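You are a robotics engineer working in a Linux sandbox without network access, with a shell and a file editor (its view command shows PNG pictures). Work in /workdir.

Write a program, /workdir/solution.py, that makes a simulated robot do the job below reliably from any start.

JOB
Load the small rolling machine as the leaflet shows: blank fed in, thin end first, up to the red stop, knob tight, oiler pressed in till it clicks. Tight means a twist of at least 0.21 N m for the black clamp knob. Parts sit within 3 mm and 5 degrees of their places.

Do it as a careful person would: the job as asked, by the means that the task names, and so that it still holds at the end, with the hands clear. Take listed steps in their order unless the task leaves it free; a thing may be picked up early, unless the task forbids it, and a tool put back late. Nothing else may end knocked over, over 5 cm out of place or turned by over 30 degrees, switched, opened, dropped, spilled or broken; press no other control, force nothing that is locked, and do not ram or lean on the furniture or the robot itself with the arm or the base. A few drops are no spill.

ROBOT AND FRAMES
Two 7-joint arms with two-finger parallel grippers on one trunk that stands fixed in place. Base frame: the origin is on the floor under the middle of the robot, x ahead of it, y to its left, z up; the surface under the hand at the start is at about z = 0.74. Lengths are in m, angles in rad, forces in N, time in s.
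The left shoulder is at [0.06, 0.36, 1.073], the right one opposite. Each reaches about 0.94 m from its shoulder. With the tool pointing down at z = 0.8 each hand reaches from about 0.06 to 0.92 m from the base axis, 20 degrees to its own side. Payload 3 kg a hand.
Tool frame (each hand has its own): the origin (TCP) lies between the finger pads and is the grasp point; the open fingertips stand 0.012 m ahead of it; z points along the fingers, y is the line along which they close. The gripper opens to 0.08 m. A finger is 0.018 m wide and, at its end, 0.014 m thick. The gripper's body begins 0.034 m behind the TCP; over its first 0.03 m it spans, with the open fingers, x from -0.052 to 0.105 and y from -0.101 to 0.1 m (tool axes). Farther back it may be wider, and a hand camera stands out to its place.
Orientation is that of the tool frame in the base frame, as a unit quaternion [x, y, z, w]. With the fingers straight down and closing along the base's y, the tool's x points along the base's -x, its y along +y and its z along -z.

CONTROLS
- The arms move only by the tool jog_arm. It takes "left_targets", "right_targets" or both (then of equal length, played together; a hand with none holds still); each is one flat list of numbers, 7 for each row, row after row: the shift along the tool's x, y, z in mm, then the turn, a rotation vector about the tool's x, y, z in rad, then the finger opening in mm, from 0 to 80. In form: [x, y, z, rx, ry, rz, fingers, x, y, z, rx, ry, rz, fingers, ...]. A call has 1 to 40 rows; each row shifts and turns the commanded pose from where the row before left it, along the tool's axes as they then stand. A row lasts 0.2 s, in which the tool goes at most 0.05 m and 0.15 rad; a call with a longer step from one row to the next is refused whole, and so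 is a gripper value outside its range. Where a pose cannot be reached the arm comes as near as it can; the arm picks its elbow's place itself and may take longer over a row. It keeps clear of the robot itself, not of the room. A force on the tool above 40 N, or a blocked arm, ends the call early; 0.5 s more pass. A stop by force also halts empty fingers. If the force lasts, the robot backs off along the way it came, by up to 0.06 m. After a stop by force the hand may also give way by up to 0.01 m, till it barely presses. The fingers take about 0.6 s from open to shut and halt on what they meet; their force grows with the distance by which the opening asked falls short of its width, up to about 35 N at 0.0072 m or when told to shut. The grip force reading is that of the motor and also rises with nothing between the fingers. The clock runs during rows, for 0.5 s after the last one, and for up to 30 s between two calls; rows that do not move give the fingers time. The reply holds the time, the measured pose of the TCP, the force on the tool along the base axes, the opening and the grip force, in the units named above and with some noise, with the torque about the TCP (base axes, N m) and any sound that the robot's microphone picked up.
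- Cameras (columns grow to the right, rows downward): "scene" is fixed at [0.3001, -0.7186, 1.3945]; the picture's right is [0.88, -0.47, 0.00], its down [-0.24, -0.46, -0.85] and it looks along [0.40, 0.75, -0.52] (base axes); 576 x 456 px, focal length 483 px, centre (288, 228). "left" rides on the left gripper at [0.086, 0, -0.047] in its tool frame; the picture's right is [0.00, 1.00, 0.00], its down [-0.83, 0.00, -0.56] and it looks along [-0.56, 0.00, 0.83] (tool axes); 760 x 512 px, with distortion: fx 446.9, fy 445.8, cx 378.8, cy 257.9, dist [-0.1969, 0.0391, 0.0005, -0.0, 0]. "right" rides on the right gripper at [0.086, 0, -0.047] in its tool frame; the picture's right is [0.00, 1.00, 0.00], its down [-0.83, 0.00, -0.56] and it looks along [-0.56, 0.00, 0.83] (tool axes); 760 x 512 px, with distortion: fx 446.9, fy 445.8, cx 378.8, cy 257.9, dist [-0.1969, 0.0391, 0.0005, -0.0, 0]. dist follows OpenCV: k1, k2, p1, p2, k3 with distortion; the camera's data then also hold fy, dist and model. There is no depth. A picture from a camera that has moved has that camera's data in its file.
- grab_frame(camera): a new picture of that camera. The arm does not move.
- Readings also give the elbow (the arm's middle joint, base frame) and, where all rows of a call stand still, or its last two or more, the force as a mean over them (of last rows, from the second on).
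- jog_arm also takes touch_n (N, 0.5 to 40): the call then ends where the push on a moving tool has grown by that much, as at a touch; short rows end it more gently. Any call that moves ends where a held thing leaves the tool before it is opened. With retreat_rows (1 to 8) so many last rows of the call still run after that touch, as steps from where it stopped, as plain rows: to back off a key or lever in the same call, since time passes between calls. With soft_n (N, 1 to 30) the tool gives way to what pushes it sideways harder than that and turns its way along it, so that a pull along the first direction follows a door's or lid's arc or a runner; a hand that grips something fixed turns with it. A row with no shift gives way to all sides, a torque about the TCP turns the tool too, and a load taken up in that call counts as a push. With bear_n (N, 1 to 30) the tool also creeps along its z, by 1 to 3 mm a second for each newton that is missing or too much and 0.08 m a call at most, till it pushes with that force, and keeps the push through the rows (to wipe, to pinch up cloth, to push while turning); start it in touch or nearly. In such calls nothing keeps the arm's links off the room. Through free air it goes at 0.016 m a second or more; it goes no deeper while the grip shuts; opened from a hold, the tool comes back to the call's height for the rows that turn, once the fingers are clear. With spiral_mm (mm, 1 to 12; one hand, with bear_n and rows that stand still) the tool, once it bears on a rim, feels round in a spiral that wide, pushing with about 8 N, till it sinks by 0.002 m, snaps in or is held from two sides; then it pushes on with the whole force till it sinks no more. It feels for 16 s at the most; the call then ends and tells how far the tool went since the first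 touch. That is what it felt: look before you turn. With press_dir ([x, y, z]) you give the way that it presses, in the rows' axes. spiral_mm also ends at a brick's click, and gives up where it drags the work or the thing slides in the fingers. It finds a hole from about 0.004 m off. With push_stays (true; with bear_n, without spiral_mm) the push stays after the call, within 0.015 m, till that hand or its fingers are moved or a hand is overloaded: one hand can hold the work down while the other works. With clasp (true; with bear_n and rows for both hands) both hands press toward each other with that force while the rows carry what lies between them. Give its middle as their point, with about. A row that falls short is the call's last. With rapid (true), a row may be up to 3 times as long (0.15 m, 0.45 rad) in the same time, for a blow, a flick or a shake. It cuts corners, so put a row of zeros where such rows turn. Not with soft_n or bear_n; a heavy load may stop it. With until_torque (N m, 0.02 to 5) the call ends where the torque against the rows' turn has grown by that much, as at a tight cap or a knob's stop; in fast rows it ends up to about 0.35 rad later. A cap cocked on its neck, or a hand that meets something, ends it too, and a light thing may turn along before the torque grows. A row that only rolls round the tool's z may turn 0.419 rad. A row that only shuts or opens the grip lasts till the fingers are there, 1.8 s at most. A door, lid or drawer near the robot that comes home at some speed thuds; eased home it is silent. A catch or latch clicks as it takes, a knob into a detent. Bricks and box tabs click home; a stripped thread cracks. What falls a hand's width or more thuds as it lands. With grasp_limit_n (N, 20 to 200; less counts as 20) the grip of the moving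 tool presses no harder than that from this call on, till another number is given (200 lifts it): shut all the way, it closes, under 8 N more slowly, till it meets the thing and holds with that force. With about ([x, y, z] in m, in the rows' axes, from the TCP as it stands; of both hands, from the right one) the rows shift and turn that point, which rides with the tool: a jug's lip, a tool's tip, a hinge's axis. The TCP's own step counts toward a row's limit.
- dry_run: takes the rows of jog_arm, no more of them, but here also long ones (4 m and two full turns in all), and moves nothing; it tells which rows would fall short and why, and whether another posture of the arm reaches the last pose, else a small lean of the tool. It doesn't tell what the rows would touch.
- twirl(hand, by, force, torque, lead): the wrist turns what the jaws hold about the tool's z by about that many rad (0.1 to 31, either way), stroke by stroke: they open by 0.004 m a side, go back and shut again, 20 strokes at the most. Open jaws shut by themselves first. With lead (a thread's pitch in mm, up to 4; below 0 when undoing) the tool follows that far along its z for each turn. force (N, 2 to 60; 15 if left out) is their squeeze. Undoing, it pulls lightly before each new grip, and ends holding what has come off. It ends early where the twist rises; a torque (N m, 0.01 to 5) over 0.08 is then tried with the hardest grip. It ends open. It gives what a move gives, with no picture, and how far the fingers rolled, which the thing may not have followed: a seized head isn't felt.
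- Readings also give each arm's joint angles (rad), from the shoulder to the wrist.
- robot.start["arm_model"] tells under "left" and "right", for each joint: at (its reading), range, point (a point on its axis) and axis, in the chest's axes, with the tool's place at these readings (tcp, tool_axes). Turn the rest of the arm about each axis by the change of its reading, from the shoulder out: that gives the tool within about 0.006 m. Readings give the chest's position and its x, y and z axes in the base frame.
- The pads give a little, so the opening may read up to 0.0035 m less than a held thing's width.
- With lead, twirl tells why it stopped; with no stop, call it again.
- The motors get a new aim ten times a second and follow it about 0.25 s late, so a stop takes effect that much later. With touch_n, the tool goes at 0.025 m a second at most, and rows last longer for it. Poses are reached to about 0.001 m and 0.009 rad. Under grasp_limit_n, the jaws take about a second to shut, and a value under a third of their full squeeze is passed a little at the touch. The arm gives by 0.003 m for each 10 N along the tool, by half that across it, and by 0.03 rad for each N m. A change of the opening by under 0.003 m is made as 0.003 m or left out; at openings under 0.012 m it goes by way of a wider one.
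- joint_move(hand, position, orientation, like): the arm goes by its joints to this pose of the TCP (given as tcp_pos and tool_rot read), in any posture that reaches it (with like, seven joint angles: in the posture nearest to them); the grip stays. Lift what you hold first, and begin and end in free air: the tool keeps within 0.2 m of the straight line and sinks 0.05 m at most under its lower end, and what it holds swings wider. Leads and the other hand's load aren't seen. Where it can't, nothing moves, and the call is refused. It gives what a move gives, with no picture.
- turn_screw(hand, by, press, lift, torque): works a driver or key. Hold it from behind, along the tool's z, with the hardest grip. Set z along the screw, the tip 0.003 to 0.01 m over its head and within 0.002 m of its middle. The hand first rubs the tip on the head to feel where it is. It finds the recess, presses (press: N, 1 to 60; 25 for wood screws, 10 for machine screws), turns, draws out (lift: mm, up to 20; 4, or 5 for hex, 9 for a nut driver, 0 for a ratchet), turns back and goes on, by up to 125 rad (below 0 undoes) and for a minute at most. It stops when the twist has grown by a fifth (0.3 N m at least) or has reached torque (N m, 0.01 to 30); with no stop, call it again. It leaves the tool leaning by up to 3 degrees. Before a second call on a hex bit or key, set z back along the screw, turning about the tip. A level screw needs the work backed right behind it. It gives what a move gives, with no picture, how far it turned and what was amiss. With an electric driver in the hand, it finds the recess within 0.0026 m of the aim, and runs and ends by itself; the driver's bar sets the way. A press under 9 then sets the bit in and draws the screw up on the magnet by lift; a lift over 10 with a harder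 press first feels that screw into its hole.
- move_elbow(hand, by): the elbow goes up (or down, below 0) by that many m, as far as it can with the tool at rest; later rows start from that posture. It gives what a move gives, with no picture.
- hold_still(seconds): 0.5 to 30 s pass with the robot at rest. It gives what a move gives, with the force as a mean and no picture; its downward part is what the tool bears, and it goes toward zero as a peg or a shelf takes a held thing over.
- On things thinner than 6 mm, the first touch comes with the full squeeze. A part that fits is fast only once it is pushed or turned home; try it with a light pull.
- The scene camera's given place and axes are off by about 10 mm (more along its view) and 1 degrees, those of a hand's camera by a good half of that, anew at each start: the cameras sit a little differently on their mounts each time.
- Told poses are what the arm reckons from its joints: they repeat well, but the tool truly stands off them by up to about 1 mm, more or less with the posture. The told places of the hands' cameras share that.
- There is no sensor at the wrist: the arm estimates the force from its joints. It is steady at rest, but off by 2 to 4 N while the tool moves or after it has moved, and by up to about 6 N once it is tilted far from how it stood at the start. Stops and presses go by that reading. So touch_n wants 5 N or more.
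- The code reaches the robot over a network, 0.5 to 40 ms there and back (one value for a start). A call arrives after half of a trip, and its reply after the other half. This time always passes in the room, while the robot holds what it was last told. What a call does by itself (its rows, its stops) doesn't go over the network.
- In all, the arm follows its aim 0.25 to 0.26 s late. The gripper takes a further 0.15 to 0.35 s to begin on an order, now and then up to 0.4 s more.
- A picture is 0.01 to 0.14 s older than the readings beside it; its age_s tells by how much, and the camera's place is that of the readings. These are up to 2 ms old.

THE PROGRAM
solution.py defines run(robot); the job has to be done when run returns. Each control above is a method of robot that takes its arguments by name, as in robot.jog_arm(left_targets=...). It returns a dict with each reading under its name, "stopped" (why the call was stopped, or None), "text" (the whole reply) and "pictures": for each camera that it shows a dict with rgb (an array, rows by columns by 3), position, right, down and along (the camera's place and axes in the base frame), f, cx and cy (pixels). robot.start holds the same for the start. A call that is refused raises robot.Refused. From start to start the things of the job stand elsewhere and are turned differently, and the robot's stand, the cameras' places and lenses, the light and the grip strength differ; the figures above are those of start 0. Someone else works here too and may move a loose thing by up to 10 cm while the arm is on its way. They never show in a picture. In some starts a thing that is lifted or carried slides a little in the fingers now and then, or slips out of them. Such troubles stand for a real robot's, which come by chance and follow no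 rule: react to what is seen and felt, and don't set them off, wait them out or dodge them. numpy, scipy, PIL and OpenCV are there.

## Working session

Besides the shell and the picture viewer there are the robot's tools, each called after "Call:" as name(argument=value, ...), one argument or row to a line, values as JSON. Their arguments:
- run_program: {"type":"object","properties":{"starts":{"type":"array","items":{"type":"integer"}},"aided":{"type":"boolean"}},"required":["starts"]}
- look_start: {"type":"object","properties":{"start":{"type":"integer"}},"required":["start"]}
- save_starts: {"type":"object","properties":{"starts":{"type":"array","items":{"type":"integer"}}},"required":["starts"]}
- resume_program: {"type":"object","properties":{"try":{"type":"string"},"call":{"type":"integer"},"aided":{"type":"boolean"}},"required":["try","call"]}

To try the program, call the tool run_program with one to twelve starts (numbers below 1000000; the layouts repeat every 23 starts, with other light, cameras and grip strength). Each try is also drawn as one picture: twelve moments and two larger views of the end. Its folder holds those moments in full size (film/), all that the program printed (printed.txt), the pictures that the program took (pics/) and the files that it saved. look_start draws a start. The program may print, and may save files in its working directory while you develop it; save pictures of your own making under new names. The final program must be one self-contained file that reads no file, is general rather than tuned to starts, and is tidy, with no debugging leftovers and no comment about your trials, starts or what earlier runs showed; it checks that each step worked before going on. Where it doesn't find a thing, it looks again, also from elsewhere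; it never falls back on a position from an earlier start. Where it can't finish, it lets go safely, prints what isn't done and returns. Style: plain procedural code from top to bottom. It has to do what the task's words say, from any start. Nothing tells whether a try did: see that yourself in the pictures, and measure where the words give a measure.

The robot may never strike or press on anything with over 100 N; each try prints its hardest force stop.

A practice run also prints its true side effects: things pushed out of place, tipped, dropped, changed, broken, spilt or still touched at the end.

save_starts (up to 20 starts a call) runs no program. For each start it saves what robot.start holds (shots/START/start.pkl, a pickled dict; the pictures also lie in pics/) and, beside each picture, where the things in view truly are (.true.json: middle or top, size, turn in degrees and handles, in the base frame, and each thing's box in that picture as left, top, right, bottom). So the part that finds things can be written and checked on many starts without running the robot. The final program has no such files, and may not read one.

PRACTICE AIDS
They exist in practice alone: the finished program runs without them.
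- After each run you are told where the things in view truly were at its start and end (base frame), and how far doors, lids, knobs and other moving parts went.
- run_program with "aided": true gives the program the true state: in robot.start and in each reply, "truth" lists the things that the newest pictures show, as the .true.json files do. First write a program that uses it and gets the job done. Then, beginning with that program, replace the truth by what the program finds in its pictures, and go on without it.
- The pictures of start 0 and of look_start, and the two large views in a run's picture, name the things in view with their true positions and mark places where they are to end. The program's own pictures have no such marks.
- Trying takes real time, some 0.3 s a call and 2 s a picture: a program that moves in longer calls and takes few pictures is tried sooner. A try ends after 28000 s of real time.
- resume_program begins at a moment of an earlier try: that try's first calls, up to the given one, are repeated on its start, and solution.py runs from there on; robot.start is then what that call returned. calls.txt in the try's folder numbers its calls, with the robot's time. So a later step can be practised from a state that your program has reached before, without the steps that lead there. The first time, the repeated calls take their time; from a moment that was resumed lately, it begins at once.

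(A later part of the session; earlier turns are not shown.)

```bash
cd /workdir && cat src/80_act.py
```

```text
# ---------------------------------------------------------------- keeping track of the parts

SEEN = 0.3                            # the merit from which a fit counts
FINE = [(3, 5), (3, 0), (2, 0), (2, 0)]
SEARCH_ORDER = ("pusher", "stop", "front rest", "rear rest", "guard", "blank", "bush", "oiler", "knob")
FEED = 120.0                          # the blank is laid down so far short of the stop
WAY_IN = {"bush": (-18, 3), "blank": (-FEED - 25, 5), "knob": (-3, 11), "oiler": (-3, 6)}    # along each one's own axis


def place_of(name):
    return SCENE["machine"] @ PLACES[name]


def is_round(name):
    return SECTORS[kind(name)] == 36


def apart(name, pose, other):
    """How far two poses of a part differ, in mm and in degrees, leaving out turns that change nothing."""
    distance = np.linalg.norm(middle_of(name, pose) - middle_of(name, other))
    if is_round(name):
        return distance, angle_between(pose[:3, 2], other[:3, 2])
    return distance, min(miss(twin, other)[1] for twin in twins(kind(name), pose))


def nearest_twin(name, pose, to, any_turn=False):
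    """The pose among those that look like this one that is turned least from another."""
    if is_round(name) or any_turn:
        return frame(pose[:3, 3], upright(to, EZ, pose[:3, 2])[:3, :3])
    return min(twins(kind(name), pose), key=lambda twin: miss(twin, to)[1])


def steadied(views):
    """The machine as these views have it, which were taken near one another and share the arm's small error."""
    return refine(MACHINE, SCENE["machine"], views, surroundings()[1:], [1, 1, 1, 6e-4, 6e-4, 1.5e-3], FINE,
                  pivot=views[-1]["tool"][:3, 3])


def lose(name):
    LAST_SEEN[name] = middle_of(name, PARTS.pop(name))


def fit_near(name, guesses, views):
    """The best fit of a part on the machine, close to one of these poses."""
    model, others = model_of(name), surroundings(name)
    spread = [1.5, 1.5, 1.5, *np.array([0.3, 0.3, 3]) / model["radius"]]
    return max((judge(kind(name), refine(model, guess, views, others, spread, FINE), views, others) for guess in guesses),
               key=lambda fit: fit["evidence"])


def find(name, views, near=None):
    """Looks for a part in these views, and notes where it is; one that was seen before may be on its way into its place."""
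    fits = [fit for fit in search(kind(name), views, surroundings(), near) if fit["evidence"] > 50]
    if name in LAST_SEEN:
        ways = product(np.arange(*WAY_IN.get(name, (0, 1)), 3), (0, 20, 40) if name == "knob" else (0,))
        fits.append(fit_near(name, [place_of(name) @ shift(0, 0, z) @ turn(EZ, yaw) for z, yaw in ways], views))
    for fit in sorted(fits, key=lambda f: -f["evidence"]):
        log("   find", name, "%.2f %.0f" % (fit["merit"], fit["evidence"]), p6(fit["pose"]))
        if fit["merit"] > SEEN:
            PARTS[name] = fit["pose"]
            return True
    return False


def views_round(point):
    """Pictures of one spot from several sides, taken by the nearer hand."""
    hand = min(JAWS, key=lambda h: np.linalg.norm(point - SHOULDER[h]))
    sides = [(0, 78, 330), (55, 58, 330), (0, 45, 330), (-55, 58, 330)]
    views = [view for side in sides for view in look_at(hand, point, *side)]
    for view in views:
        view["off"] = inv(camera(view)) @ SCENE["machine"] @ inv(steadied([view])) @ camera(view)
    return views


def shows(view, name):
    """Whether a view takes in enough of a part, where it is thought to be, to tell if it is there."""
    return len(seen_edges(model_of(name), PARTS[name], view, surroundings(name))[0]) >= 50


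def review(views, names):
    """Fits these parts anew where the views show enough of them; one that has gone counts as missing."""
    for name in names:
        others = surroundings(name)
        shown = sum(len(seen_edges(model_of(name), PARTS[name], view, others)[0]) for view in views)
        if shown > 0.8 * sum(len(seen_edges(model_of(name), PARTS[name], {**view, "fingers": []}, [])[0]) for view in views) \
                and any(project(view, carry(PARTS[name], model_of(name)["corners"]))[1].all() for view in views):
            fit = best_fit(kind(name), [PARTS[name]], views, others)
            log("   review", name, "%.2f" % fit["merit"], np.round(apart(name, fit["pose"], PARTS[name]), 1))
            if fit["merit"] < 0.15:
                lose(name)


def find_missing():
    """Looks for each part that is not where it was thought to be: first nearby, then all over the bench."""
    for name in [n for n in SEARCH_ORDER if n not in PARTS]:
        if name in LAST_SEEN:
            views = views_round(np.array([*LAST_SEEN[name][:2], SCENE["bench"] + 20]))
            review(views, loose_parts())
            if find(name, views, LAST_SEEN[name]):
                continue
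        views = survey()
        review(views, loose_parts())
        if not find(name, views):
            raise Trouble(f"the {name} is not to be seen")
    if len(PARTS) < len(PLACES):
        find_missing()


# ---------------------------------------------------------------- picking up

def feel(hand, target, force, stride=2.0):
    """Goes slowly to a pose, and stops where it meets something."""
    return follow(hand, line(AIM[hand], target, stride), touch_n=force)


def lower(hand, target):
    """Goes down among things, to a pose on the way to which nothing should be met."""
    if feel(hand, target, 10, 5) and miss(tool_pose(hand), target)[0] > 3.5:
        raise Trouble(f"the {hand} hand met something on its way down")


def hover(hand, tool):
    """The pose above this one from which the hand travels."""
    if hand in HELD:
        return raised(tool, max(lift_to_travel(hand, tool[None])[0], 24))
    return raised(tool, max(SCENE["bench"] + TRAVEL_Z - carry(tool, load_points(hand))[:, 2].min(), 30))


def rise(hand):
    """Lifts the hand straight up to the height at which it travels."""
    start = AIM[hand]
    move(hand, line(start, raised(start, 14), 7) + line(raised(start, 14), hover(hand, start), 30), still=1)


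def look_again(name, views):
    """Fits a part anew to close views, the last of which has to bear it out."""
    fit = best_fit(kind(name), [PARTS[name]], views, surroundings(name))
    fit = judge(kind(name), fit["pose"], views[-1:], surroundings(name))
    log("   again", name, "%.2f" % fit["merit"], p6(fit["pose"]), np.round(apart(name, fit["pose"], PARTS[name]), 2))
    if fit["merit"] < SEEN:
        lose(name)
        raise Trouble(f"the {name} is no longer where it was")
    PARTS[name] = fit["pose"]


def approach(plan):
    """Brings the open hand close over the part, with a look at it and its neighbours; gives the tool pose that grips it."""
    name, hand = plan["name"], plan["hand"]
    expected, tool = PARTS[name], plan["start"] @ inv(plan["in_hand"])
    before = tool @ shift(0, 0, -plan["back"])
    JAWS[hand] = max(plan["opening"], 64)
    travel(hand, hover(hand, before))
    views = [snap(hand)]
    if not shows(views[0], name):
        views = look_at(hand, middle_of(name), 0, 70, 280) or views
        travel(hand, hover(hand, before))
    look_again(name, views)
    review(views, [n for n in loose_parts() if n != name and np.linalg.norm(middle_of(n) - tool[:3, 3]) < 220])
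    if len(PARTS) < len(PLACES):
        raise Trouble("a part has been moved")
    low = max(lift_needed(hand, before[None], 12, 12)[0], 40 - plan["back"])
    if low < tool_pose(hand)[2, 3] - before[2, 3] - 20:
        move(hand, line(AIM[hand], raised(before, low), 14), still=1)
        views.append(snap(hand))
        if shows(views[-1], name):
            look_again(name, views)
    if max(apart(name, PARTS[name], expected)) > 5:
        raise Trouble(f"the {name} lies otherwise than it seemed")
    return nearest_twin(name, PARTS[name], expected) @ inv(expected) @ tool


def grip(plan):
    """Closes the fingers on the part as planned; gives the tool pose from which they went in."""
    name, hand = plan["name"], plan["hand"]
    tool = approach(plan)
    before = tool @ shift(0, 0, -plan["back"])
    set_jaws(hand, plan["opening"])
    move(hand, line(AIM[hand], raised(before, max(lift_needed(hand, before[None], 5, 4)[0], 0)), 14))
    lose(name)
    stopped = follow(hand, line(AIM[hand], before, 4.5) + line(before, tool, 4.5), touch_n=9)
    slide = inv(tool_pose(hand)) @ tool
    log("   down", stopped, p6(inv(slide)), reading(hand, "force"))
    if stopped and np.linalg.norm(slide[:3, 3]) > 3.5:
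        follow(hand, line(AIM[hand], AIM[hand] @ shift(0, 0, -plan["back"]), 5))
        raise Trouble(f"the fingers met something on their way to the {name}")
    set_jaws(hand, 0)
    log("   grip", width(hand), plan["width"], reading(hand, "grip_force"), reading(hand, "force"))
    if not -4.5 < width(hand) - plan["width"] < (9 if plan["askew"] else 3.5):
        set_jaws(hand, plan["opening"])
        follow(hand, line(AIM[hand], before, 5))
        raise Trouble(f"the fingers did not close on the {name} as they should")
    HELD[hand] = name, frame(slide[:3, 3] * (1, 0, 1), rot(rotvec(slide) * EY)) @ plan["in_hand"]    # the pads line it up
    OUTLINES.pop(hand, None)
    return before


def pick(plan):
    """Takes a part up, the way the fingers came; a bush that hangs in its holder is drawn out first."""
    name, hand = plan["name"], plan["hand"]
    before = grip(plan)
    if name != "blank":
        look_at_load(hand)
    own = (inv(place_of(name)) @ held_pose(hand))[:3, 3]
    if name == "bush" and np.hypot(*own[:2]) < 9 and own[2] > -30:
        before = frame(place_of(name)[:3, 2] * (-30 - own[2])) @ AIM[hand]
    if follow(hand, line(AIM[hand], before, 4) + line(before, raised(before, 8), 4.5), touch_n=16):
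        raise Trouble(f"the {name} is caught")
    rise(hand)
    look_at_load(hand)


# ---------------------------------------------------------------- putting down

TWISTING = ("stop", "guard", "knob")  # these are held by a round grip, and may turn in it
SLIDES = [(shift(-0.85 * far, 0, 0.5 * far) @ turn(EY, pitch), 0) for far in (-3, 0, 3) for pitch in (-4, 0, 4)]
FAR_SLIDES = [(shift(x, 0, z) @ turn(EY, pitch), 0) for x in (-6, 0, 6) for z in (-4, 3, 10) for pitch in (-30, -15, 0, 15, 30)]


def held_pose(hand):
    return tool_pose(hand) @ HELD[hand][1]


def tool_for(hand, pose):
    """The tool pose that brings the held part to this pose."""
    return pose @ inv(HELD[hand][1])


def fit_held(hand, model, view, changes):
    """Fits a held part, which counts as unmoved unless one of these changes fits clearly better; gives its support too."""
    tool, others = view["tool"], surroundings()

    def fit(guess, play, passes):
        spread = [play, 0.5, play, 0.004 * play, 0.0015 * play ** 3, 0.02 if HELD[hand][0] in TWISTING else 0.004]
        pose = refine(model, guess, [view], others, spread, passes, tool[:3, :3], tool[:3, 3])
        support, count = edge_support(model, pose, [view], others)
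        distance, angle = miss(inv(pose) @ tool, inv(HELD[hand][1]))
        return support * min(1, count / 20) - min(0.1 * distance + 0.05 * angle, 0.22) * (play > 1), support, pose

    fits = [fit(held_pose(hand), 1, FINE)]
    if fits[0][1] < 0.7:
        fits += [fit(tool @ change @ HELD[hand][1] @ turn(EZ, twist), 3, [(4, 14)] + FINE) for change, twist in changes]
    fits[0] = fits[0][0] + 0.08, *fits[0][1:]
    return max(fits, key=lambda f: f[0])[1:]


def look_at_load(hand):
    """Follows the held part's pose in the hand by a new picture; gives that view, in which the part hides things."""
    name, view = HELD[hand][0], snap(hand)
    model, others, before = model_of(name), surroundings(), held_pose(hand)
    twists = [(np.eye(4), angle) for angle in (-3, 3, -6, 6, -9, 9, -12, 12, -16, 16) if name in TWISTING]
    if len(seen_edges(model, before, view, others)[0]) > 0.6 * len(seen_edges(model, before, view, [])[0]):
        slides = SLIDES + twists[:2] if hand in OUTLINES or name == "blank" else []
        support, pose = fit_held(hand, OUTLINES.get(hand, model), view, slides)
        log("   in hand", name, hand in OUTLINES, "%.2f" % support, p6(inv(view["tool"]) @ pose @ inv(HELD[hand][1])))
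        if support < 0.4:
            support, pose = fit_held(hand, model, view, SLIDES + FAR_SLIDES + twists)
            log("   slid", name, "%.2f" % support, p6(inv(view["tool"]) @ pose @ inv(HELD[hand][1])))
            OUTLINES.pop(hand, None)
        if support > SEEN:
            HELD[hand] = name, inv(view["tool"]) @ pose
            outline = traced(model, pose, view, others)
            if len(outline["at"]) >= 20:
                OUTLINES.setdefault(hand, outline)
    return {**view, "fingers": view["fingers"] + [({**model, "slack": -1.0}, held_pose(hand))]}


def bring(plan, way, depth):
    """Brings the held part before the plan's end, which it is to enter by depth along way; gives that end as last seen."""
    hand, name = plan["hand"], plan["name"]
    in_machine, before = inv(SCENE["machine"]) @ plan["end"], frame(-way * (depth + 4))
    travel(hand, hover(hand, tool_for(hand, before @ plan["end"])))
    views = []
    for _ in range(5):
        views.append(look_at_load(hand))
        machine = steadied(views[:2])
        log("   machine", carry(machine @ inv(SCENE["machine"]), plan["end"][:3, 3]) - plan["end"][:3, 3], p6(inv(SCENE["machine"]) @ machine)[3:])
        goal = nearest_twin(name, machine @ in_machine, held_pose(hand), name == "knob")
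        off = miss(held_pose(hand), before @ goal)
        log("   off", np.round(off, 2))
        if off[0] < 3 and off[1] < 1.5:
            return goal
        if not hand_fits(hand, tool_for(hand, goal), plan["release"]):
            break
        ready = tool_for(hand, before @ goal)
        above = raised(ready, max(tool_pose(hand)[2, 3] - ready[2, 3], 8))
        move(hand, line(AIM[hand], above))
        lower(hand, raised(ready, 6))
        move(hand, [ready], still=1)
    raise Trouble(f"the {name} has slid too far in the fingers")


def short_of(hand, goal, way):
    return (goal[:3, 3] - held_pose(hand)[:3, 3]) @ way


def rub_in(hand, goal, press):
    """Presses the held part down on its rim by so many mm and rubs it round in growing circles, till it sinks."""
    on_rim, centre = tool_pose(hand), frame(goal[:3, 3])
    for steps in np.arange(48).reshape(-1, 8):
        follow(hand, [frame(heading(40 * k) * (1.3 + k / 24) - EZ * press) @ centre @ turn(EZ, 0.8 * np.sin(1.7 * k))
                      @ inv(centre) @ on_rim for k in steps])
        log("   rub", p6(inv(goal) @ held_pose(hand)))
        if tool_pose(hand)[2, 3] < on_rim[2, 3] - 0.6 * press:
            break
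    follow(hand, [raised(tool_pose(hand), -press)])


def find_opening(hand, goal, way, depth, sure, tries, press=0):
    """Touches the held part to its opening, a little off each time, till it goes in by sure; gives the goal as found."""
    across = SCENE["machine"][:3, 0]
    for number, (u, v) in enumerate(tries):
        aim = frame(u * across + v * np.cross(across, way)) @ goal
        clear = frame(-way * (depth + 2.5 - short_of(hand, aim, way) + (AIM[hand] - tool_pose(hand))[:3, 3] @ way)) @ AIM[hand]
        if number % 5 == 4 or number and press:
            move(hand, line(AIM[hand], clear), still=1)
            look_at_load(hand)
        move(hand, [clear] + line(clear, tool_for(hand, frame(-way * (depth + 2.5)) @ aim)))
        stopped = feel(hand, tool_for(hand, frame(-way * (depth - sure - 2)) @ aim), 6, 2.2)
        log("   peck", np.round((u, v), 2), bool(stopped), "in %.1f" % (depth - short_of(hand, aim, way)), p6(held_pose(hand) @ inv(aim) @ frame(aim[:3, 3])) - np.r_[aim[:3, 3], 0, 0, 0], reading(hand, "force"))
        if press and short_of(hand, aim, way) > depth - sure:
            rub_in(hand, aim, press)
            aim = frame(way * short_of(hand, aim, way)) @ held_pose(hand)
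        if short_of(hand, aim, way) < depth - sure:
            return aim
    move(hand, line(AIM[hand], tool_for(hand, frame(-way * (depth + 4)) @ goal), 5))
    raise Trouble(f"the {HELD[hand][0]} does not go into its place")


def push_home(hand, goal, way, force):
    """Pushes the held part on till it seats."""
    stopped = feel(hand, tool_for(hand, frame(way * force / 2.5) @ goal), force, 1.5)
    log("   home", bool(stopped), "short %.1f" % short_of(hand, goal, way), reading(hand, "force"))
    look_at_load(hand)
    if short_of(hand, goal, way) > 2.3:
        raise Trouble(f"the {HELD[hand][0]} has not seated")


def let_go(hand, opening):
    """Opens the jaws, notes where the part was left, and lifts the hand clear; gives a view of the part."""
    follow(hand, line(AIM[hand], tool_pose(hand)))
    name, pose = HELD[hand][0], held_pose(hand)
    del HELD[hand]
    PARTS[name] = pose
    set_jaws(hand, opening)
    move(hand, line(AIM[hand], raised(AIM[hand], 25), 7), still=1)
    view = snap(hand)
    rise(hand)
    return view


def set_down(plan):
    """Stands or lays the held part on the bench, and sees how it has come to rest."""
    hand, name = plan["hand"], plan["name"]
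    tilt = angle_between(plan["end"][:3, 2], EZ)
    if plan["askew"] or all(abs(tilt - abs(degrees)) > 1 for _, degrees in STANCES[kind(name)]):
        return set_down_roughly(plan)
    goal = bring(plan, -EZ, 4)
    feel(hand, tool_for(hand, raised(goal, -4)), 6, 1.5)
    look_again(name, [let_go(hand, plan["release"])])


def set_down_roughly(plan):
    """Sets a part on the bench that was taken askew or will tip there, to be looked for afterwards."""
    hand, tool = plan["hand"], tool_for(plan["hand"], plan["end"])
    travel(hand, hover(hand, tool))
    lower(hand, raised(tool, 14))
    feel(hand, raised(tool, -4), 6, 1.5)
    let_go(hand, max(plan["release"], width(hand) + 14))
    lose(plan["name"])


def put_back(hand):
    """Puts what the hand holds down on the bench: level if the hand's shape allows that, else a little tipped."""
    look_at_load(hand)
    name, in_hand = HELD[hand]
    poses, spot_costs = set_down_poses(name, held_pose(hand)[:3, 3])
    level = np.reshape([twins(kind(name), pose) for pose in poses], (-1, 4, 4)) @ inv(in_hand)
    obstacles = obstacle_map(surroundings())
    for tip, fall in product((0, 8, -8, 16, -16, 28, -28, 45, -45), (0, 5, 10)):
        tools = level @ turn(EY, tip)
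        tools[:, 2, 3] = SCENE["bench"] + fall - (tools[:, 2, :3] @ carry(in_hand, model_of(name)["corners"]).T).min(1)
        cost = np.where(above_bench(tools), np.repeat(spot_costs, SECTORS[kind(name)]) + ease(hand, tools), np.inf)
        best = np.argsort(cost)[:150]
        tight, openings = room_for(hand, tools[best], np.full(len(best), width(hand)), obstacles)
        if np.isfinite(cost[best] + tight).any():
            k = (cost[best] + tight).argmin()
            log("   put back", tip, fall)
            return set_down({"hand": hand, "name": name, "end": tools[best[k]] @ in_hand, "release": openings[k], "askew": tip or fall})
    raise Trouble(f"there is no place to put the {name} down")


# ---------------------------------------------------------------- pushing with the shut fingers

def obstacles_round(name):
    """The obstacles with this part among them, and without it."""
    return obstacle_map(surroundings()), obstacle_map(surroundings(name))


def fingers_at(points, way, reach, with_part, without):
    """The best hand and pose for touching one of these points and pushing on along way so far, with their cost."""
    azimuth = np.degrees(np.arctan2(way[1], way[0]))
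    stances = np.array([turn(EY, -lean) @ turn(EX, side) @ turn(EZ, azimuth + yaw) @ DOWN @ shift(0, 0, -7)
                        for lean in range(0, 46, 5) for side in (0, -20, 20) for yaw in (0, 90, 180, 270)])
    tips = FINGER_SKIN[FINGER_SKIN[:, 2] >= 0]
    stances[:, :3, 3] -= np.outer((carry_all(stances, np.vstack([tips, tips * (1, -1, 1)])) @ way).max(1), way)
    tools = np.vstack([frame(point) @ stances for point in points])
    checks = [(frame(-way * 8) @ tools, with_part)] + [(frame(way * s) @ tools, without) for s in np.linspace(0, reach, 8)]
    costs = {}
    for hand in JAWS:
        cost = np.max([ease(hand, there) for there, _ in checks], 0) + (tools[:, 2, 3] - tools[:, 2, 3].min()) / 10
        gaps = np.where(np.isfinite(cost), GAPS[-1], 0)
        for there, near in checks:
            there = there[gaps > 0]
            gaps[gaps > 0] = np.min([gaps[gaps > 0], gap_of(near, body_points(hand, there), 0.7),
                                     gap_of(near, carry_all(there, finger_points(0)), 0)], 0)
        costs[hand] = cost + np.where(gaps > 0, 10 / gaps.clip(min=1), np.inf)
    hand = min(costs, key=lambda h: costs[h].min())
    return costs[hand].min(), hand, tools[costs[hand].argmin()]


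def taking_costs(name, shifts):
    """For each of these shifts of a part, the least cost in a sample of its grasps from above."""
    grasps, obstacles = GRASPS[kind(name)], obstacle_map(surroundings(name))
    tools = (twins(kind(name), PARTS[name])[:, None] @ grasps["poses"]).reshape(-1, 4, 4)
    some = np.argsort(np.where(above_bench(tools), tools[:, 2, 2] + np.abs(tools[:, 2, 1]), 2))[:240:5]
    widths, own_costs = (np.resize(grasps[key], len(tools))[some] for key in ("widths", "costs"))
    costs = []
    for moved in (frame(way) @ tools[some] for way in shifts):
        hand = min(JAWS, key=lambda h: ease(h, moved).min())
        costs.append((ease(hand, moved) + room_for(hand, moved, widths, obstacles)[0] + own_costs).min())
    return np.array(costs)


def pushes(name):
    """Straight pushes that make a part easier to take, the best first: the gain, the way and the length of each."""
    heights, points = height_map(surroundings(name)), carry(PARTS[name], SKINS[kind(name)])
    ground = cv2.erode(heights, np.ones((7, 7)))
    sunk = (height_at(ground, points) - points[:, 2]).clip(0) + 2
    grid = np.dstack(np.meshgrid(*[corner + np.arange(size) for corner, size in zip(MAP_CORNER, MAP_SIZE)], indexing="ij"))
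    room = ndimage.distance_transform_edt(over_bench(grid) & (heights < points[:, 2].min() - SCENE["bench"] + 8)).clip(max=50)
    lengths, found = np.arange(0, 161, 5), []
    for way in map(heading, range(0, 360, 10)):
        moved = points + lengths[:, None, None] * way
        free = ((height_at(ground, moved) - moved[..., 2] < sunk) & (over_bench(moved) >= over_bench(points))).all(1).cumprod()
        away = np.min([np.linalg.norm(moved.mean(1)[:, :2] - SHOULDER[hand][:2], axis=1) for hand in JAWS], 0)
        worth = height_at(room, moved).mean(1) - 0.2 * (away - 740).clip(0) - 0.04 * lengths
        found += [(worth[k] - worth[0], way, lengths[k]) for k in (2, 4, 7, 11, 16, 23, 32) if free[k]]
    eased = 30 - taking_costs(name, [way * length for _, way, length in found]).clip(max=30)
    return sorted([(gain / 2 + more, *push) for (gain, *push), more in zip(found, eased)], key=lambda push: -push[0])


def plan_push(name, way, length, with_part, without):
    """How the shut fingers can get behind a part and push it so far."""
    points, middle = carry(PARTS[name], SKINS[kind(name)]), middle_of(name)
    strip = points[np.abs((points - middle) @ np.cross(EZ, way)) < 14]
    rear = strip[(strip - middle) @ way < ((strip - middle) @ way).min() + 8]
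    low, high = rear[:, 2].min(), rear[:, 2].max()
    touch = (middle + way * ((rear - middle) @ way).min()) * (1, 1, 0)
    heights = np.linspace(min(low + 7, high), min(low + 30, high), 3)
    cost, hand, tool = fingers_at([touch + EZ * z for z in heights], way, length, with_part, without)
    return {"name": name, "hand": hand, "cost": cost, "tool": tool, "shift": way * length, "act": push}


def plan_drag(name, way, length, with_part, without):
    """How the blank can be pinched, wherever there is room along it, and dragged so far."""
    sweeps = [(frame(way * length * share), np.eye(4), without) for share in (0.25, 0.5, 0.75, 1)]
    choices = options(name, [PARTS[name]], with_part, sweeps, grasps=DRAGS)
    return {**best_move(name, choices, choices), "cost": least(choices), "shift": way * length, "act": drag}


def plan_nudge(name):
    """The best of the pushes for which there is room for the hand."""
    best, best_worth, obstacles = None, -np.inf, obstacles_round(name)
    for number, (gain, way, length) in enumerate(pushes(name)[:60]):
        if gain - 2 < best_worth:
            break
        for planner in [plan_push] + [plan_drag] * (name == "blank" and number < 12):
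            plan = planner(name, way, length, *obstacles)
            log("   push", planner.__name__, "%.1f" % gain, way, length, "%.1f" % plan["cost"])
            if gain - plan["cost"] > best_worth:
                best, best_worth = plan, gain - plan["cost"]
    if best is None:
        lose(name)
        raise Trouble(f"the {name} can neither be taken nor pushed")
    return best


def push(plan):
    hand, name, tool, way = plan["hand"], plan["name"], plan["tool"], unit(plan["shift"])
    behind = frame(-8 * way) @ tool
    JAWS[hand] = 0.0
    travel(hand, hover(hand, behind))
    lose(name)
    lower(hand, behind)
    feel(hand, frame(plan["shift"]) @ tool, 12, 4)
    LAST_SEEN[name] += tool_pose(hand)[:3, 3] - tool[:3, 3]
    move(hand, line(AIM[hand], frame(-6 * way) @ tool_pose(hand), 3))
    rise(hand)


def drag(plan):
    grip(plan)
    feel(plan["hand"], frame(plan["shift"] + 1.5 * EZ) @ AIM[plan["hand"]], 12, 4)
    let_go(plan["hand"], plan["opening"])
    lose(plan["name"])


def nudge(name):
    """Moves a part that cannot be taken over the bench into more room, to be looked for there."""
    plan = plan_nudge(name)
    plan["act"](plan)
```

```bash
cd /workdir && cat src/85_steps.py src/90_job.py
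```

```text
# ---------------------------------------------------------------- the steps of the leaflet

# For each kind of part: the way in which it enters its place, how far, and how far short of it the jaws let go.
ENTRY = {"rest": (-EZ, 6, 0), "stop": (-EZ, 12, 0), "bush": (EY, 26, 8), "blank": (-EZ, 14, 0), "pusher": (-EZ, 76, 0),
         "knob": (-EZ, 8, 8), "oiler": (-EZ, 9, 0), "guard": (-EZ, 12, 0)}
TIP = 4.5                             # the degrees by which the guard is tipped as it enters
SIDEWAYS = sorted(product(range(-3, 4), repeat=2), key=lambda shifts: np.hypot(*shifts))[:37]


def machine_way(way):
    return SCENE["machine"][:3, :3] @ way


def drop_off(name):
    """Where the jaws let go of the part."""
    way, _, short = ENTRY[kind(name)]
    return frame(-machine_way(way * short + EY * FEED * (name == "blank"))) @ place_of(name)


def in_place(name):
    return max(np.array(apart(name, PARTS[name], place_of(name))) / (3.8, 6.0)) < 1 or name == "knob" and started(name)


def started(name):
    """Whether the part is in its place, or on the way into it."""
    if name not in WAY_IN:
        return in_place(name)
    own, (first, last) = inv(place_of(name)) @ PARTS[name], WAY_IN[name]
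    return np.hypot(*own[:2, 3]) < 3.5 and first < own[2, 3] < last and angle_between(own[:3, 2], EZ) < 6


def end_options(name, left_out=()):
    """The grasps with which the part can be brought into its place, and the knob turned there."""
    way, depth, short = ENTRY[kind(name)]
    end, before = drop_off(name), -machine_way(way) * (depth - short + 4)
    others = surroundings(name, *left_out)
    changes = {"bush": [frame(before)], "knob": spun(np.eye(4), end[:3, 3], (-50, 50)),
               "guard": [tipped(end, 0, 3, -4, TIP)]}.get(name, ())
    poses = spun(end, end[:3, 3], range(0, 60, 10) if name == "knob" else (0,))
    return options(name, poses, obstacle_map(others + [(model_of(name), end)]),
                   [(change, np.eye(4), obstacle_map(others)) for change in changes], (end[:3, 3] + before, height_map(others)))


def watch(name, views, changes=(np.eye(4),)):
    """Fits a part on the machine to close views, trying these changes of its pose; gives the machine as seen there."""
    machine = steadied(views)
    fit = fit_near(name, [machine @ inv(SCENE["machine"]) @ PARTS[name] @ change for change in changes], views)
    log("   watch", name, "%.2f" % fit["merit"], p6(inv(machine @ PLACES[name]) @ nearest_twin(name, fit["pose"], place_of(name))))
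    if fit["merit"] < SEEN:
        lose(name)
        raise Trouble(f"the {name} is not where it was left")
    PARTS[name] = SCENE["machine"] @ inv(machine) @ fit["pose"]
    return machine


def widest_stroke(hand, tool, centre):
    """The longest clockwise turn, up to 210 degrees, that the hand can make about the stud, as tool poses."""
    tools = spun(tool, centre, np.arange(720, 0, -7.5))
    tight = room_for(hand, tools, np.full(len(tools), 33.0), obstacle_map(surroundings("knob")))[0]
    runs = ndimage.label((strain(hand, tools) < 2.5) & np.isfinite(tight))[0]
    stroke = tools[runs == np.bincount(runs, minlength=2)[1:].argmax() + 1]
    return stroke[max(len(stroke) - 29, 0) // 2:][:29]


def start_thread(plan):
    """Sets the held knob on the stud and turns it, till a light pull shows that the thread has caught."""
    hand = plan["hand"]
    stroke = widest_stroke(hand, tool_for(hand, plan["end"]), plan["end"][:3, 3])[:21]
    if len(stroke) < 5:
        raise Trouble("the hand cannot turn the knob as it holds it")
    for u, v in SIDEWAYS[:5]:
        goal = shift(u, v, 0) @ bring({**plan, "end": stroke[0] @ HELD[hand][1]}, -EZ, 0)
        move(hand, [tool_for(hand, raised(goal, 3))])
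        stopped = feel(hand, tool_for(hand, raised(goal, -3)), 6, 1.5)
        log("   on stud", bool(stopped), p6(inv(goal) @ held_pose(hand)), reading(hand, "force"), len(stroke))
        follow(hand, spun(AIM[hand], goal[:3, 3], -7.5 * np.arange(1, len(stroke))), until_torque=0.5)
        low = tool_pose(hand)
        log("   turned", p6(inv(goal) @ held_pose(hand)), reading(hand, "force"))
        follow(hand, [low, raised(low, 2), raised(low, 4)], still=2)
        log("   pull", p6(inv(goal) @ held_pose(hand)), reading(hand, "force"))
        if tool_pose(hand)[2, 3] - low[2, 3] < 2.3:
            follow(hand, [low])
            return
    raise Trouble("the knob's thread does not catch")


def tipped(goal, x, y, z, tilt):
    """The change that tips the guard about its feet's near corners, and sets these so far off their slots' rims."""
    corner = frame(goal[:3, 3], SCENE["machine"][:3, :3]) @ shift(0, -28, 0)
    return corner @ shift(x, y, 12 + z) @ turn(EX, tilt) @ inv(corner)


def tip_in(hand, goal):
    """Sets the guard's feet into their slots corners first, and rights it against the slots' ends; gives the goal as found."""
    def tool(*place):
        return tool_for(hand, tipped(goal, *place) @ goal)

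    for x in (0, -1, 1, -2, 2, -0.5, 0.5, -1.5, 1.5, -3, 3):
        move(hand, line(AIM[hand], tool(x, 2.5, 2.5, TIP), 4, 0.03))
        feel(hand, tool(x, 2.5, -3, TIP), 6, 2.2)
        log("   tip", x, p6(inv(tool(x, 2.5, 0, TIP) @ HELD[hand][1]) @ held_pose(hand)), reading(hand, "force"))
        if tool_pose(hand)[2, 3] < tool(x, 2.5, -1.7, TIP)[2, 3]:
            follow(hand, [tool(x, y, -2.5, TIP) for y in (1, -0.5, -2, -3.5)]
                   + [tool(x, -3.5, -2.5, TIP * s) for s in (0.75, 0.5, 0.25, 0)])
            log("   level", p6(inv(goal) @ held_pose(hand)), reading(hand, "force"))
            follow(hand, [tool(x, -3, -4, 0), tool(x, -2, -5.5, 0), tool(x, -1, -7, 0)], touch_n=9)
            log("   righted", p6(inv(goal) @ held_pose(hand)), reading(hand, "force"))
            if short_of(hand, goal, -EZ) < 7:
                return frame(machine_way(EX) * x) @ goal
        move(hand, line(AIM[hand], raised(AIM[hand], 7), 3.6), still=1)
        look_at_load(hand)
    raise Trouble("the guard does not go into its slots")


def insert(plan):
    """Carries the held part to its opening and feels it in."""
    hand, name = plan["hand"], plan["name"]
    way, depth, short = ENTRY[kind(name)]
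    way, depth = machine_way(way), depth - short
    goal = bring(plan, way, depth)
    if name == "blank":
        feel(hand, tool_for(hand, goal), 6)
    elif name == "bush":
        feel(hand, tool_for(hand, find_opening(hand, goal, way, depth, 13, SIDEWAYS)), 12)
    elif name == "pusher":
        goal = find_opening(hand, goal, way, depth, 8, SIDEWAYS)
        feel(hand, tool_for(hand, raised(goal, 12)), 15, 4)
        push_home(hand, find_opening(hand, goal, way, 6, 3.5, [(0, 0)] * 5, 5), way, 10)
    elif name == "oiler":
        HEARD.clear()
        feel(hand, tool_for(hand, raised(find_opening(hand, goal, way, depth, 3.5, SIDEWAYS), -11)), 28, 1.5)
    elif name == "stop":
        push_home(hand, find_opening(hand, goal, way, depth, 6, SIDEWAYS), way, 10)
    elif name == "guard":
        push_home(hand, tip_in(hand, goal), way, 10)
    else:
        push_home(hand, find_opening(hand, goal, way, depth, 3.5, SIDEWAYS[:9], 3.5), way, 10)
    log("   left at", p6(inv(goal) @ held_pose(hand)), reading(hand, "force"))


def put_in(plan):
    """Leaves the held part in its place, or on the way into it, and sees that it stays there."""
    hand, name = plan["hand"], plan["name"]
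    start_thread(plan) if name == "knob" else insert(plan)
    view = let_go(hand, plan["release"])
    changes = [shift(0, 0, z) for z in ((0, -4, 4, 8) if name in WAY_IN else (0,))]
    watch(name, [view] if shows(view, name) else views_round(middle_of(name)), changes)


def still_to_go(name):
    """How far a part that enters along its own axis stands short of its place."""
    return abs((inv(place_of(name)) @ PARTS[name])[2, 3])


def get_behind(name, rear, way, changes):
    """Sets the shut fingers behind a part, after a look at it; gives the hand and its pose when the part is home."""
    short = still_to_go(name)
    cost, hand, tool = fingers_at(carry(place_of(name), [(0, 0, rear)]) - way * short, way, short, *obstacles_round(name))
    if np.isinf(cost):
        raise Trouble(f"the fingers cannot get at the {name}")
    home = frame(way * short) @ tool
    JAWS[hand] = 50.0
    travel(hand, hover(hand, frame(-way * 8) @ tool))
    view = snap(hand)
    if shows(view, name):
        home = watch(name, [view], changes) @ inv(SCENE["machine"]) @ home
    if not started(name):
        raise Trouble(f"the {name} does not lie as it should")
    behind = frame(-way * (still_to_go(name) + 8)) @ home
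    set_jaws(hand, 0)
    move(hand, line(AIM[hand], hover(hand, behind)))
    lower(hand, behind)
    return hand, home


def stand_back(hand, name, way, changes):
    """Draws the fingers back from a part that they have pushed, and sees whether it is home."""
    move(hand, line(AIM[hand], frame(-way * 12) @ tool_pose(hand), 4))
    rise(hand)
    JAWS[hand] = 50.0
    follow(hand, [], still=2)
    PARTS[name] = place_of(name)
    views = [snap(hand)]
    watch(name, views if shows(views[0], name) else views_round(middle_of(name)), changes)
    if still_to_go(name) > 1.8:
        raise Trouble(f"the {name} is not yet home")


def push_bush():
    way, changes = machine_way(EY), [shift(0, 0, z) for z in (0, -4, -8)]
    hand, home = get_behind("bush", -12, way, changes)
    stopped = feel(hand, frame(way * 7) @ home, 22)
    log("   bush pushed", stopped, p6(tool_pose(hand))[:3] - home[:3, 3], reading(hand, "force"))
    stand_back(hand, "bush", way, changes)


def feed_blank():
    way = machine_way(EY)
    changes = [shift(0, 0, z) @ turn(EX, flip) for flip in (0, 180) for z in (0, -4, 4, -8, 8, -14, 14, -20, 20)]
    hand, home = get_behind("blank", -150, way, changes)
    stopped = feel(hand, frame(-way * 5) @ home, 14, 4)
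    log("   blank pushed", stopped, p6(tool_pose(hand))[:3] - home[:3, 3], reading(hand, "force"))
    PARTS["blank"] = frame(way * ((tool_pose(hand)[:3, 3] - home[:3, 3]) @ way)) @ place_of("blank")
    if stopped:
        raise Trouble("the blank sticks")
    feel(hand, frame(way * 0.6) @ home, 8, 2.8)
    log("   blank home", p6(tool_pose(hand))[:3] - home[:3, 3], reading(hand, "force"))
    stand_back(hand, "blank", way, changes[:5])


def tighten_knob():
    """Turns the knob stroke by stroke, till it is down on the pusher and no longer follows the fingers."""
    centre, turns = carry(place_of("knob"), (0, 0, 20)), [turn(EZ, yaw) for yaw in (0, 15, 30, 45)]
    strokes = [(hand, widest_stroke(hand, frame(centre) @ DOWN @ turn(EY, lean), centre), abs(lean))
               for hand in JAWS for lean in (0, 10, -10, 20, -20, 30, -30)]
    hand, stroke, _ = max(strokes, key=lambda s: len(s[1]) - s[2] / 3)
    log("   strokes", hand, len(stroke), _)
    if len(stroke) < 5:
        raise Trouble("no hand can turn the knob")
    JAWS[hand] = 48.0
    travel(hand, hover(hand, stroke[0]))
    stroke = watch("knob", [snap(hand)], turns) @ inv(SCENE["machine"]) @ stroke
    lower(hand, stroke[0])
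    watch("knob", [snap(hand)], turns)
    idle = 0
    for _ in range(80):
        before = PARTS["knob"]
        rows = len(stroke) - 1 if still_to_go("knob") > 1.5 else 12 if len(stroke) > 12 and not idle else 4
        set_jaws(hand, 0)
        stopped = follow(hand, stroke[1:rows + 1], until_torque=0.4)
        log("   stroke", rows, bool(stopped), reading(hand, "force"), reading(hand, "torque"), width(hand), reading(hand, "grip_force"))
        set_jaws(hand, 48)
        reached = int(np.argmin([miss(pose, tool_pose(hand))[1] for pose in stroke]))
        move(hand, stroke[reached::-1], still=1)
        watch("knob", [snap(hand)], turns)
        idle = idle + 1 if still_to_go("knob") < 1.2 and apart("knob", PARTS["knob"], before)[1] < 10 else 0
        if idle == 2:
            mark_("tight")
            return rise(hand)
    raise Trouble("the knob does not get tight")


def clicked():
    return any(word in sound for sound in HEARD for word in ("snap", "click"))


def press_oiler():
    """Presses on the oiler's cap with the shut fingers, unless it has clicked already."""
    if not clicked():
        changes = [shift(0, 0, z) for z in (0, 3)]
        hand, home = get_behind("oiler", 46, -EZ, changes)
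        stopped = feel(hand, raised(home, -14), 31, 1.2)
        log("   oiler pressed", stopped, p6(tool_pose(hand))[:3] - home[:3, 3], reading(hand, "force"))
        stand_back(hand, "oiler", -EZ, changes)
    if not clicked():
        raise Trouble("the oiler has not clicked")


FINISH = {"bush": push_bush, "blank": feed_blank, "knob": tighten_knob, "oiler": press_oiler}

# ---------------------------------------------------------------- making room

FUMBLES = {}                          # for each part, how often in a row it could not be picked up
AWKWARD = 11.0                        # the cost from which it is worth moving another part out of the way


def covered(name, pose, margin, left_out):
    """Whether another loose part stands over this one at that pose, or within the margin of doing so."""
    heights = height_map([(model_of(n), PARTS[n]) for n in loose_parts() if n != name and n not in left_out])
    points = carry(pose, SKINS[kind(name)])
    return (height_at(widened(heights, margin), points) > points[:, 2].clip(SCENE["bench"]) + 12).any()


def taking_cost(name, left_out=()):
    return np.inf if covered(name, PARTS[name], 0, left_out) else least(start_options(name, left_out))


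def fitting_cost(name, left_out=()):
    if covered(name, drop_off(name), 30 if name == "blank" else 12, left_out):
        return np.inf
    return least(end_options(name, left_out))


def neighbours(name, pose, within):
    """The other loose parts that come so near to this one at that pose, the nearest first."""
    points = carry(pose, SKINS[kind(name)][::7])[:, None, :2]
    gaps = {other: np.linalg.norm(points - carry(PARTS[other], SKINS[kind(other)][::7])[:, :2], axis=-1).min()
            for other in loose_parts() if other != name}
    return sorted([other for other in gaps if gaps[other] < within], key=gaps.get)


def hindrance(name, pose, cost_of):
    """The loose part without which it would be clearly easier to handle this one at that pose, if there is one."""
    cost = cost_of(name)
    near = neighbours(name, pose, 150) if cost > AWKWARD else []
    for left_out in [[other] for other in near] + [near] * (len(near) > 1):
        if cost_of(name, left_out) < cost - 3:
            return left_out[0]
    return next(iter(neighbours(name, pose, 40)), None) if np.isinf(cost) else None


def hemmed_in_by(name):
    """A later part that would be hard to take once this one is fitted, if there is one."""
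    for other in neighbours(name, place_of(name), 110):
        now = taking_cost(other, loose_parts())
        lying, PARTS[name] = PARTS[name], place_of(name)
        DONE.append(name)
        then = taking_cost(other, loose_parts())
        PARTS[DONE.pop()] = lying
        if then > max(AWKWARD, now + 3):
            return other
    return None


def next_move(name):
    """The next move toward getting this part fitted: the part to move, the plan for it, and how that ends."""
    other = hindrance(name, drop_off(name), fitting_cost) or hemmed_in_by(name)
    mover, spared = other or name, set()
    for _ in range(2):
        blocker = hindrance(mover, PARTS[mover], taking_cost)
        if blocker is None:
            break
        mover, spared = blocker, (spared | {mover}) - {blocker}
    starts, aside = start_options(mover), other or mover != name
    if np.isinf(least(starts)) or FUMBLES.get(mover, 0) >= 3:
        return mover, None, nudge
    ends = end_options(mover, loose_parts() if aside else ())
    direct = best_move(mover, starts, ends)
    if aside or np.isinf(direct["cost"]) or direct["askew"]:
        direct = {"cost": np.inf}
    detour = by_way_of_bench(mover, starts, ends, spared) if direct["cost"] > 9 else {"cost": np.inf}
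    log("   plan", name, "via", other, mover, direct.get("hand"), "direct %.1f detour %.1f" % (direct["cost"], detour["cost"]))
    if np.isinf(min(direct["cost"], detour["cost"])):
        return mover, None, nudge
    if direct["cost"] < detour["cost"] + 3:
        return mover, direct, put_in
    return mover, detour, set_down


def choose_rest():
    """The two rests are alike: the one that is easier to take goes in first."""
    rests = ["front rest", "rear rest"]
    if not any(started(name) for name in rests) and taking_cost(rests[1]) < taking_cost(rests[0]):
        PARTS.update(zip(rests, [PARTS[name] for name in reversed(rests)]))


# ---------------------------------------------------------------- the job

TRIES = 15                            # attempts at one step before it is given up


def work_on(name):
    """One attempt to get a part fitted, from wherever it is."""
    free_hands()
    for _ in range(6):
        find_missing()
        if name == "front rest" and "rear rest" not in DONE:
            choose_rest()
        if started(name):
            mark_("finish " + name)
            return FINISH[name]() if name in FINISH else None
        mover, plan, finish = next_move(name)
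        if plan is None:
            FUMBLES[mover] = 0
            nudge(mover)
        else:
            FUMBLES[mover] = FUMBLES.get(mover, 0) + 1
            pick(plan)
            FUMBLES[mover] = 0
            finish(plan)
    raise Trouble(f"the {name} has not got to its place")


def free_hands():
    """After a trouble: puts down what is still held, and lifts both hands clear."""
    for hand in JAWS:
        if hand in HELD:
            if feel(hand, hover(hand, tool_pose(hand)), 14, 4):
                let_go(hand, width(hand) + 12)
            else:
                put_back(hand)
        elif miss(tool_pose(hand), hover(hand, tool_pose(hand)))[0] > 31 or JAWS[hand] < width(hand) - 4:
            if JAWS[hand] < width(hand) - 4:
                set_jaws(hand, width(hand) + 12)
            try:
                rise(hand)
            except OutOfReach:
                unwind(hand)


def get_bearings(views):
    """Looks the bench over, and finds the machine, the leaflet and the parts; the views so far tell where to look."""
    free_hands()
    for hand in JAWS:
        find_mount(hand, views)
    SCENE["machine"] = spot_machine(views, SCENE["bench"])[1]
    views[:] = survey()
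    machine = calibrate(spot_machine(views, SCENE["bench"])[1], views, [])
    log(p6(machine), [p6(m) for m in MOUNT.values()], edge_support(MACHINE, machine, views, []))
    if edge_support(MACHINE, machine, views, [])[0] < SEEN:
        raise Trouble("the machine is not to be seen")
    SCENE.update(machine=machine, bench=machine[2, 3])
    SCENE.update(leaflet=find_leaflet(views), top=find_top(views))
    SCENE["ground"] = height_map(surroundings(*PARTS))
    for name in SEARCH_ORDER:
        find(name, views)


def inspect():
    """Looks the loaded machine over; a part that is not in its place counts as not done."""
    views = views_round(carry(SCENE["machine"], (0, -200, 60))) + views_round(carry(SCENE["machine"], (0, 0, 80)))
    for name in PLACES:
        fit = best_fit(kind(name), [PARTS[name]], views, surroundings(name))
        PARTS[name] = fit["pose"]
        log("   inspect", name, "%.2f" % fit["merit"], np.round(apart(name, fit["pose"], place_of(name)), 1))
        if fit["merit"] < 0.2 or not in_place(name):
            DONE.remove(name)
            lose(name)


def attempt(what, step, *arguments):
    """Runs a step, and tells whether it went without trouble."""
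    try:
        step(*arguments)
    except Trouble as trouble:
        log("TROUBLE", trouble)
        print(f"{what}: {trouble}")
        return False
    return True


def load_machine():
    """Works through the leaflet, trying each step again after a trouble, and looks the result over."""
    tries = dict.fromkeys(PLACES, 0)
    while len(DONE) < len(PLACES):
        name = next(n for n in PLACES if n not in DONE)
        tries[name] += 1
        if tries[name] > TRIES:
            return
        mark_(name)
        if attempt(name, work_on, name):
            DONE.append(name)
        if len(DONE) == len(PLACES):
            attempt("last look", inspect)


def withdraw():
    free_hands()
    for hand in JAWS:
        park(hand)


def run(robot):
    views = connect(robot)
    if any(attempt("first look", get_bearings, views) for _ in range(3)):
        load_machine()
    if not any(attempt("withdrawing", withdraw) for _ in range(3)):
        print("The hands could not be drawn clear.")
    left = [name for name in PLACES if name not in DONE]
    print(f"Not done: {', '.join(left)}." if left else "The machine is loaded.")
```

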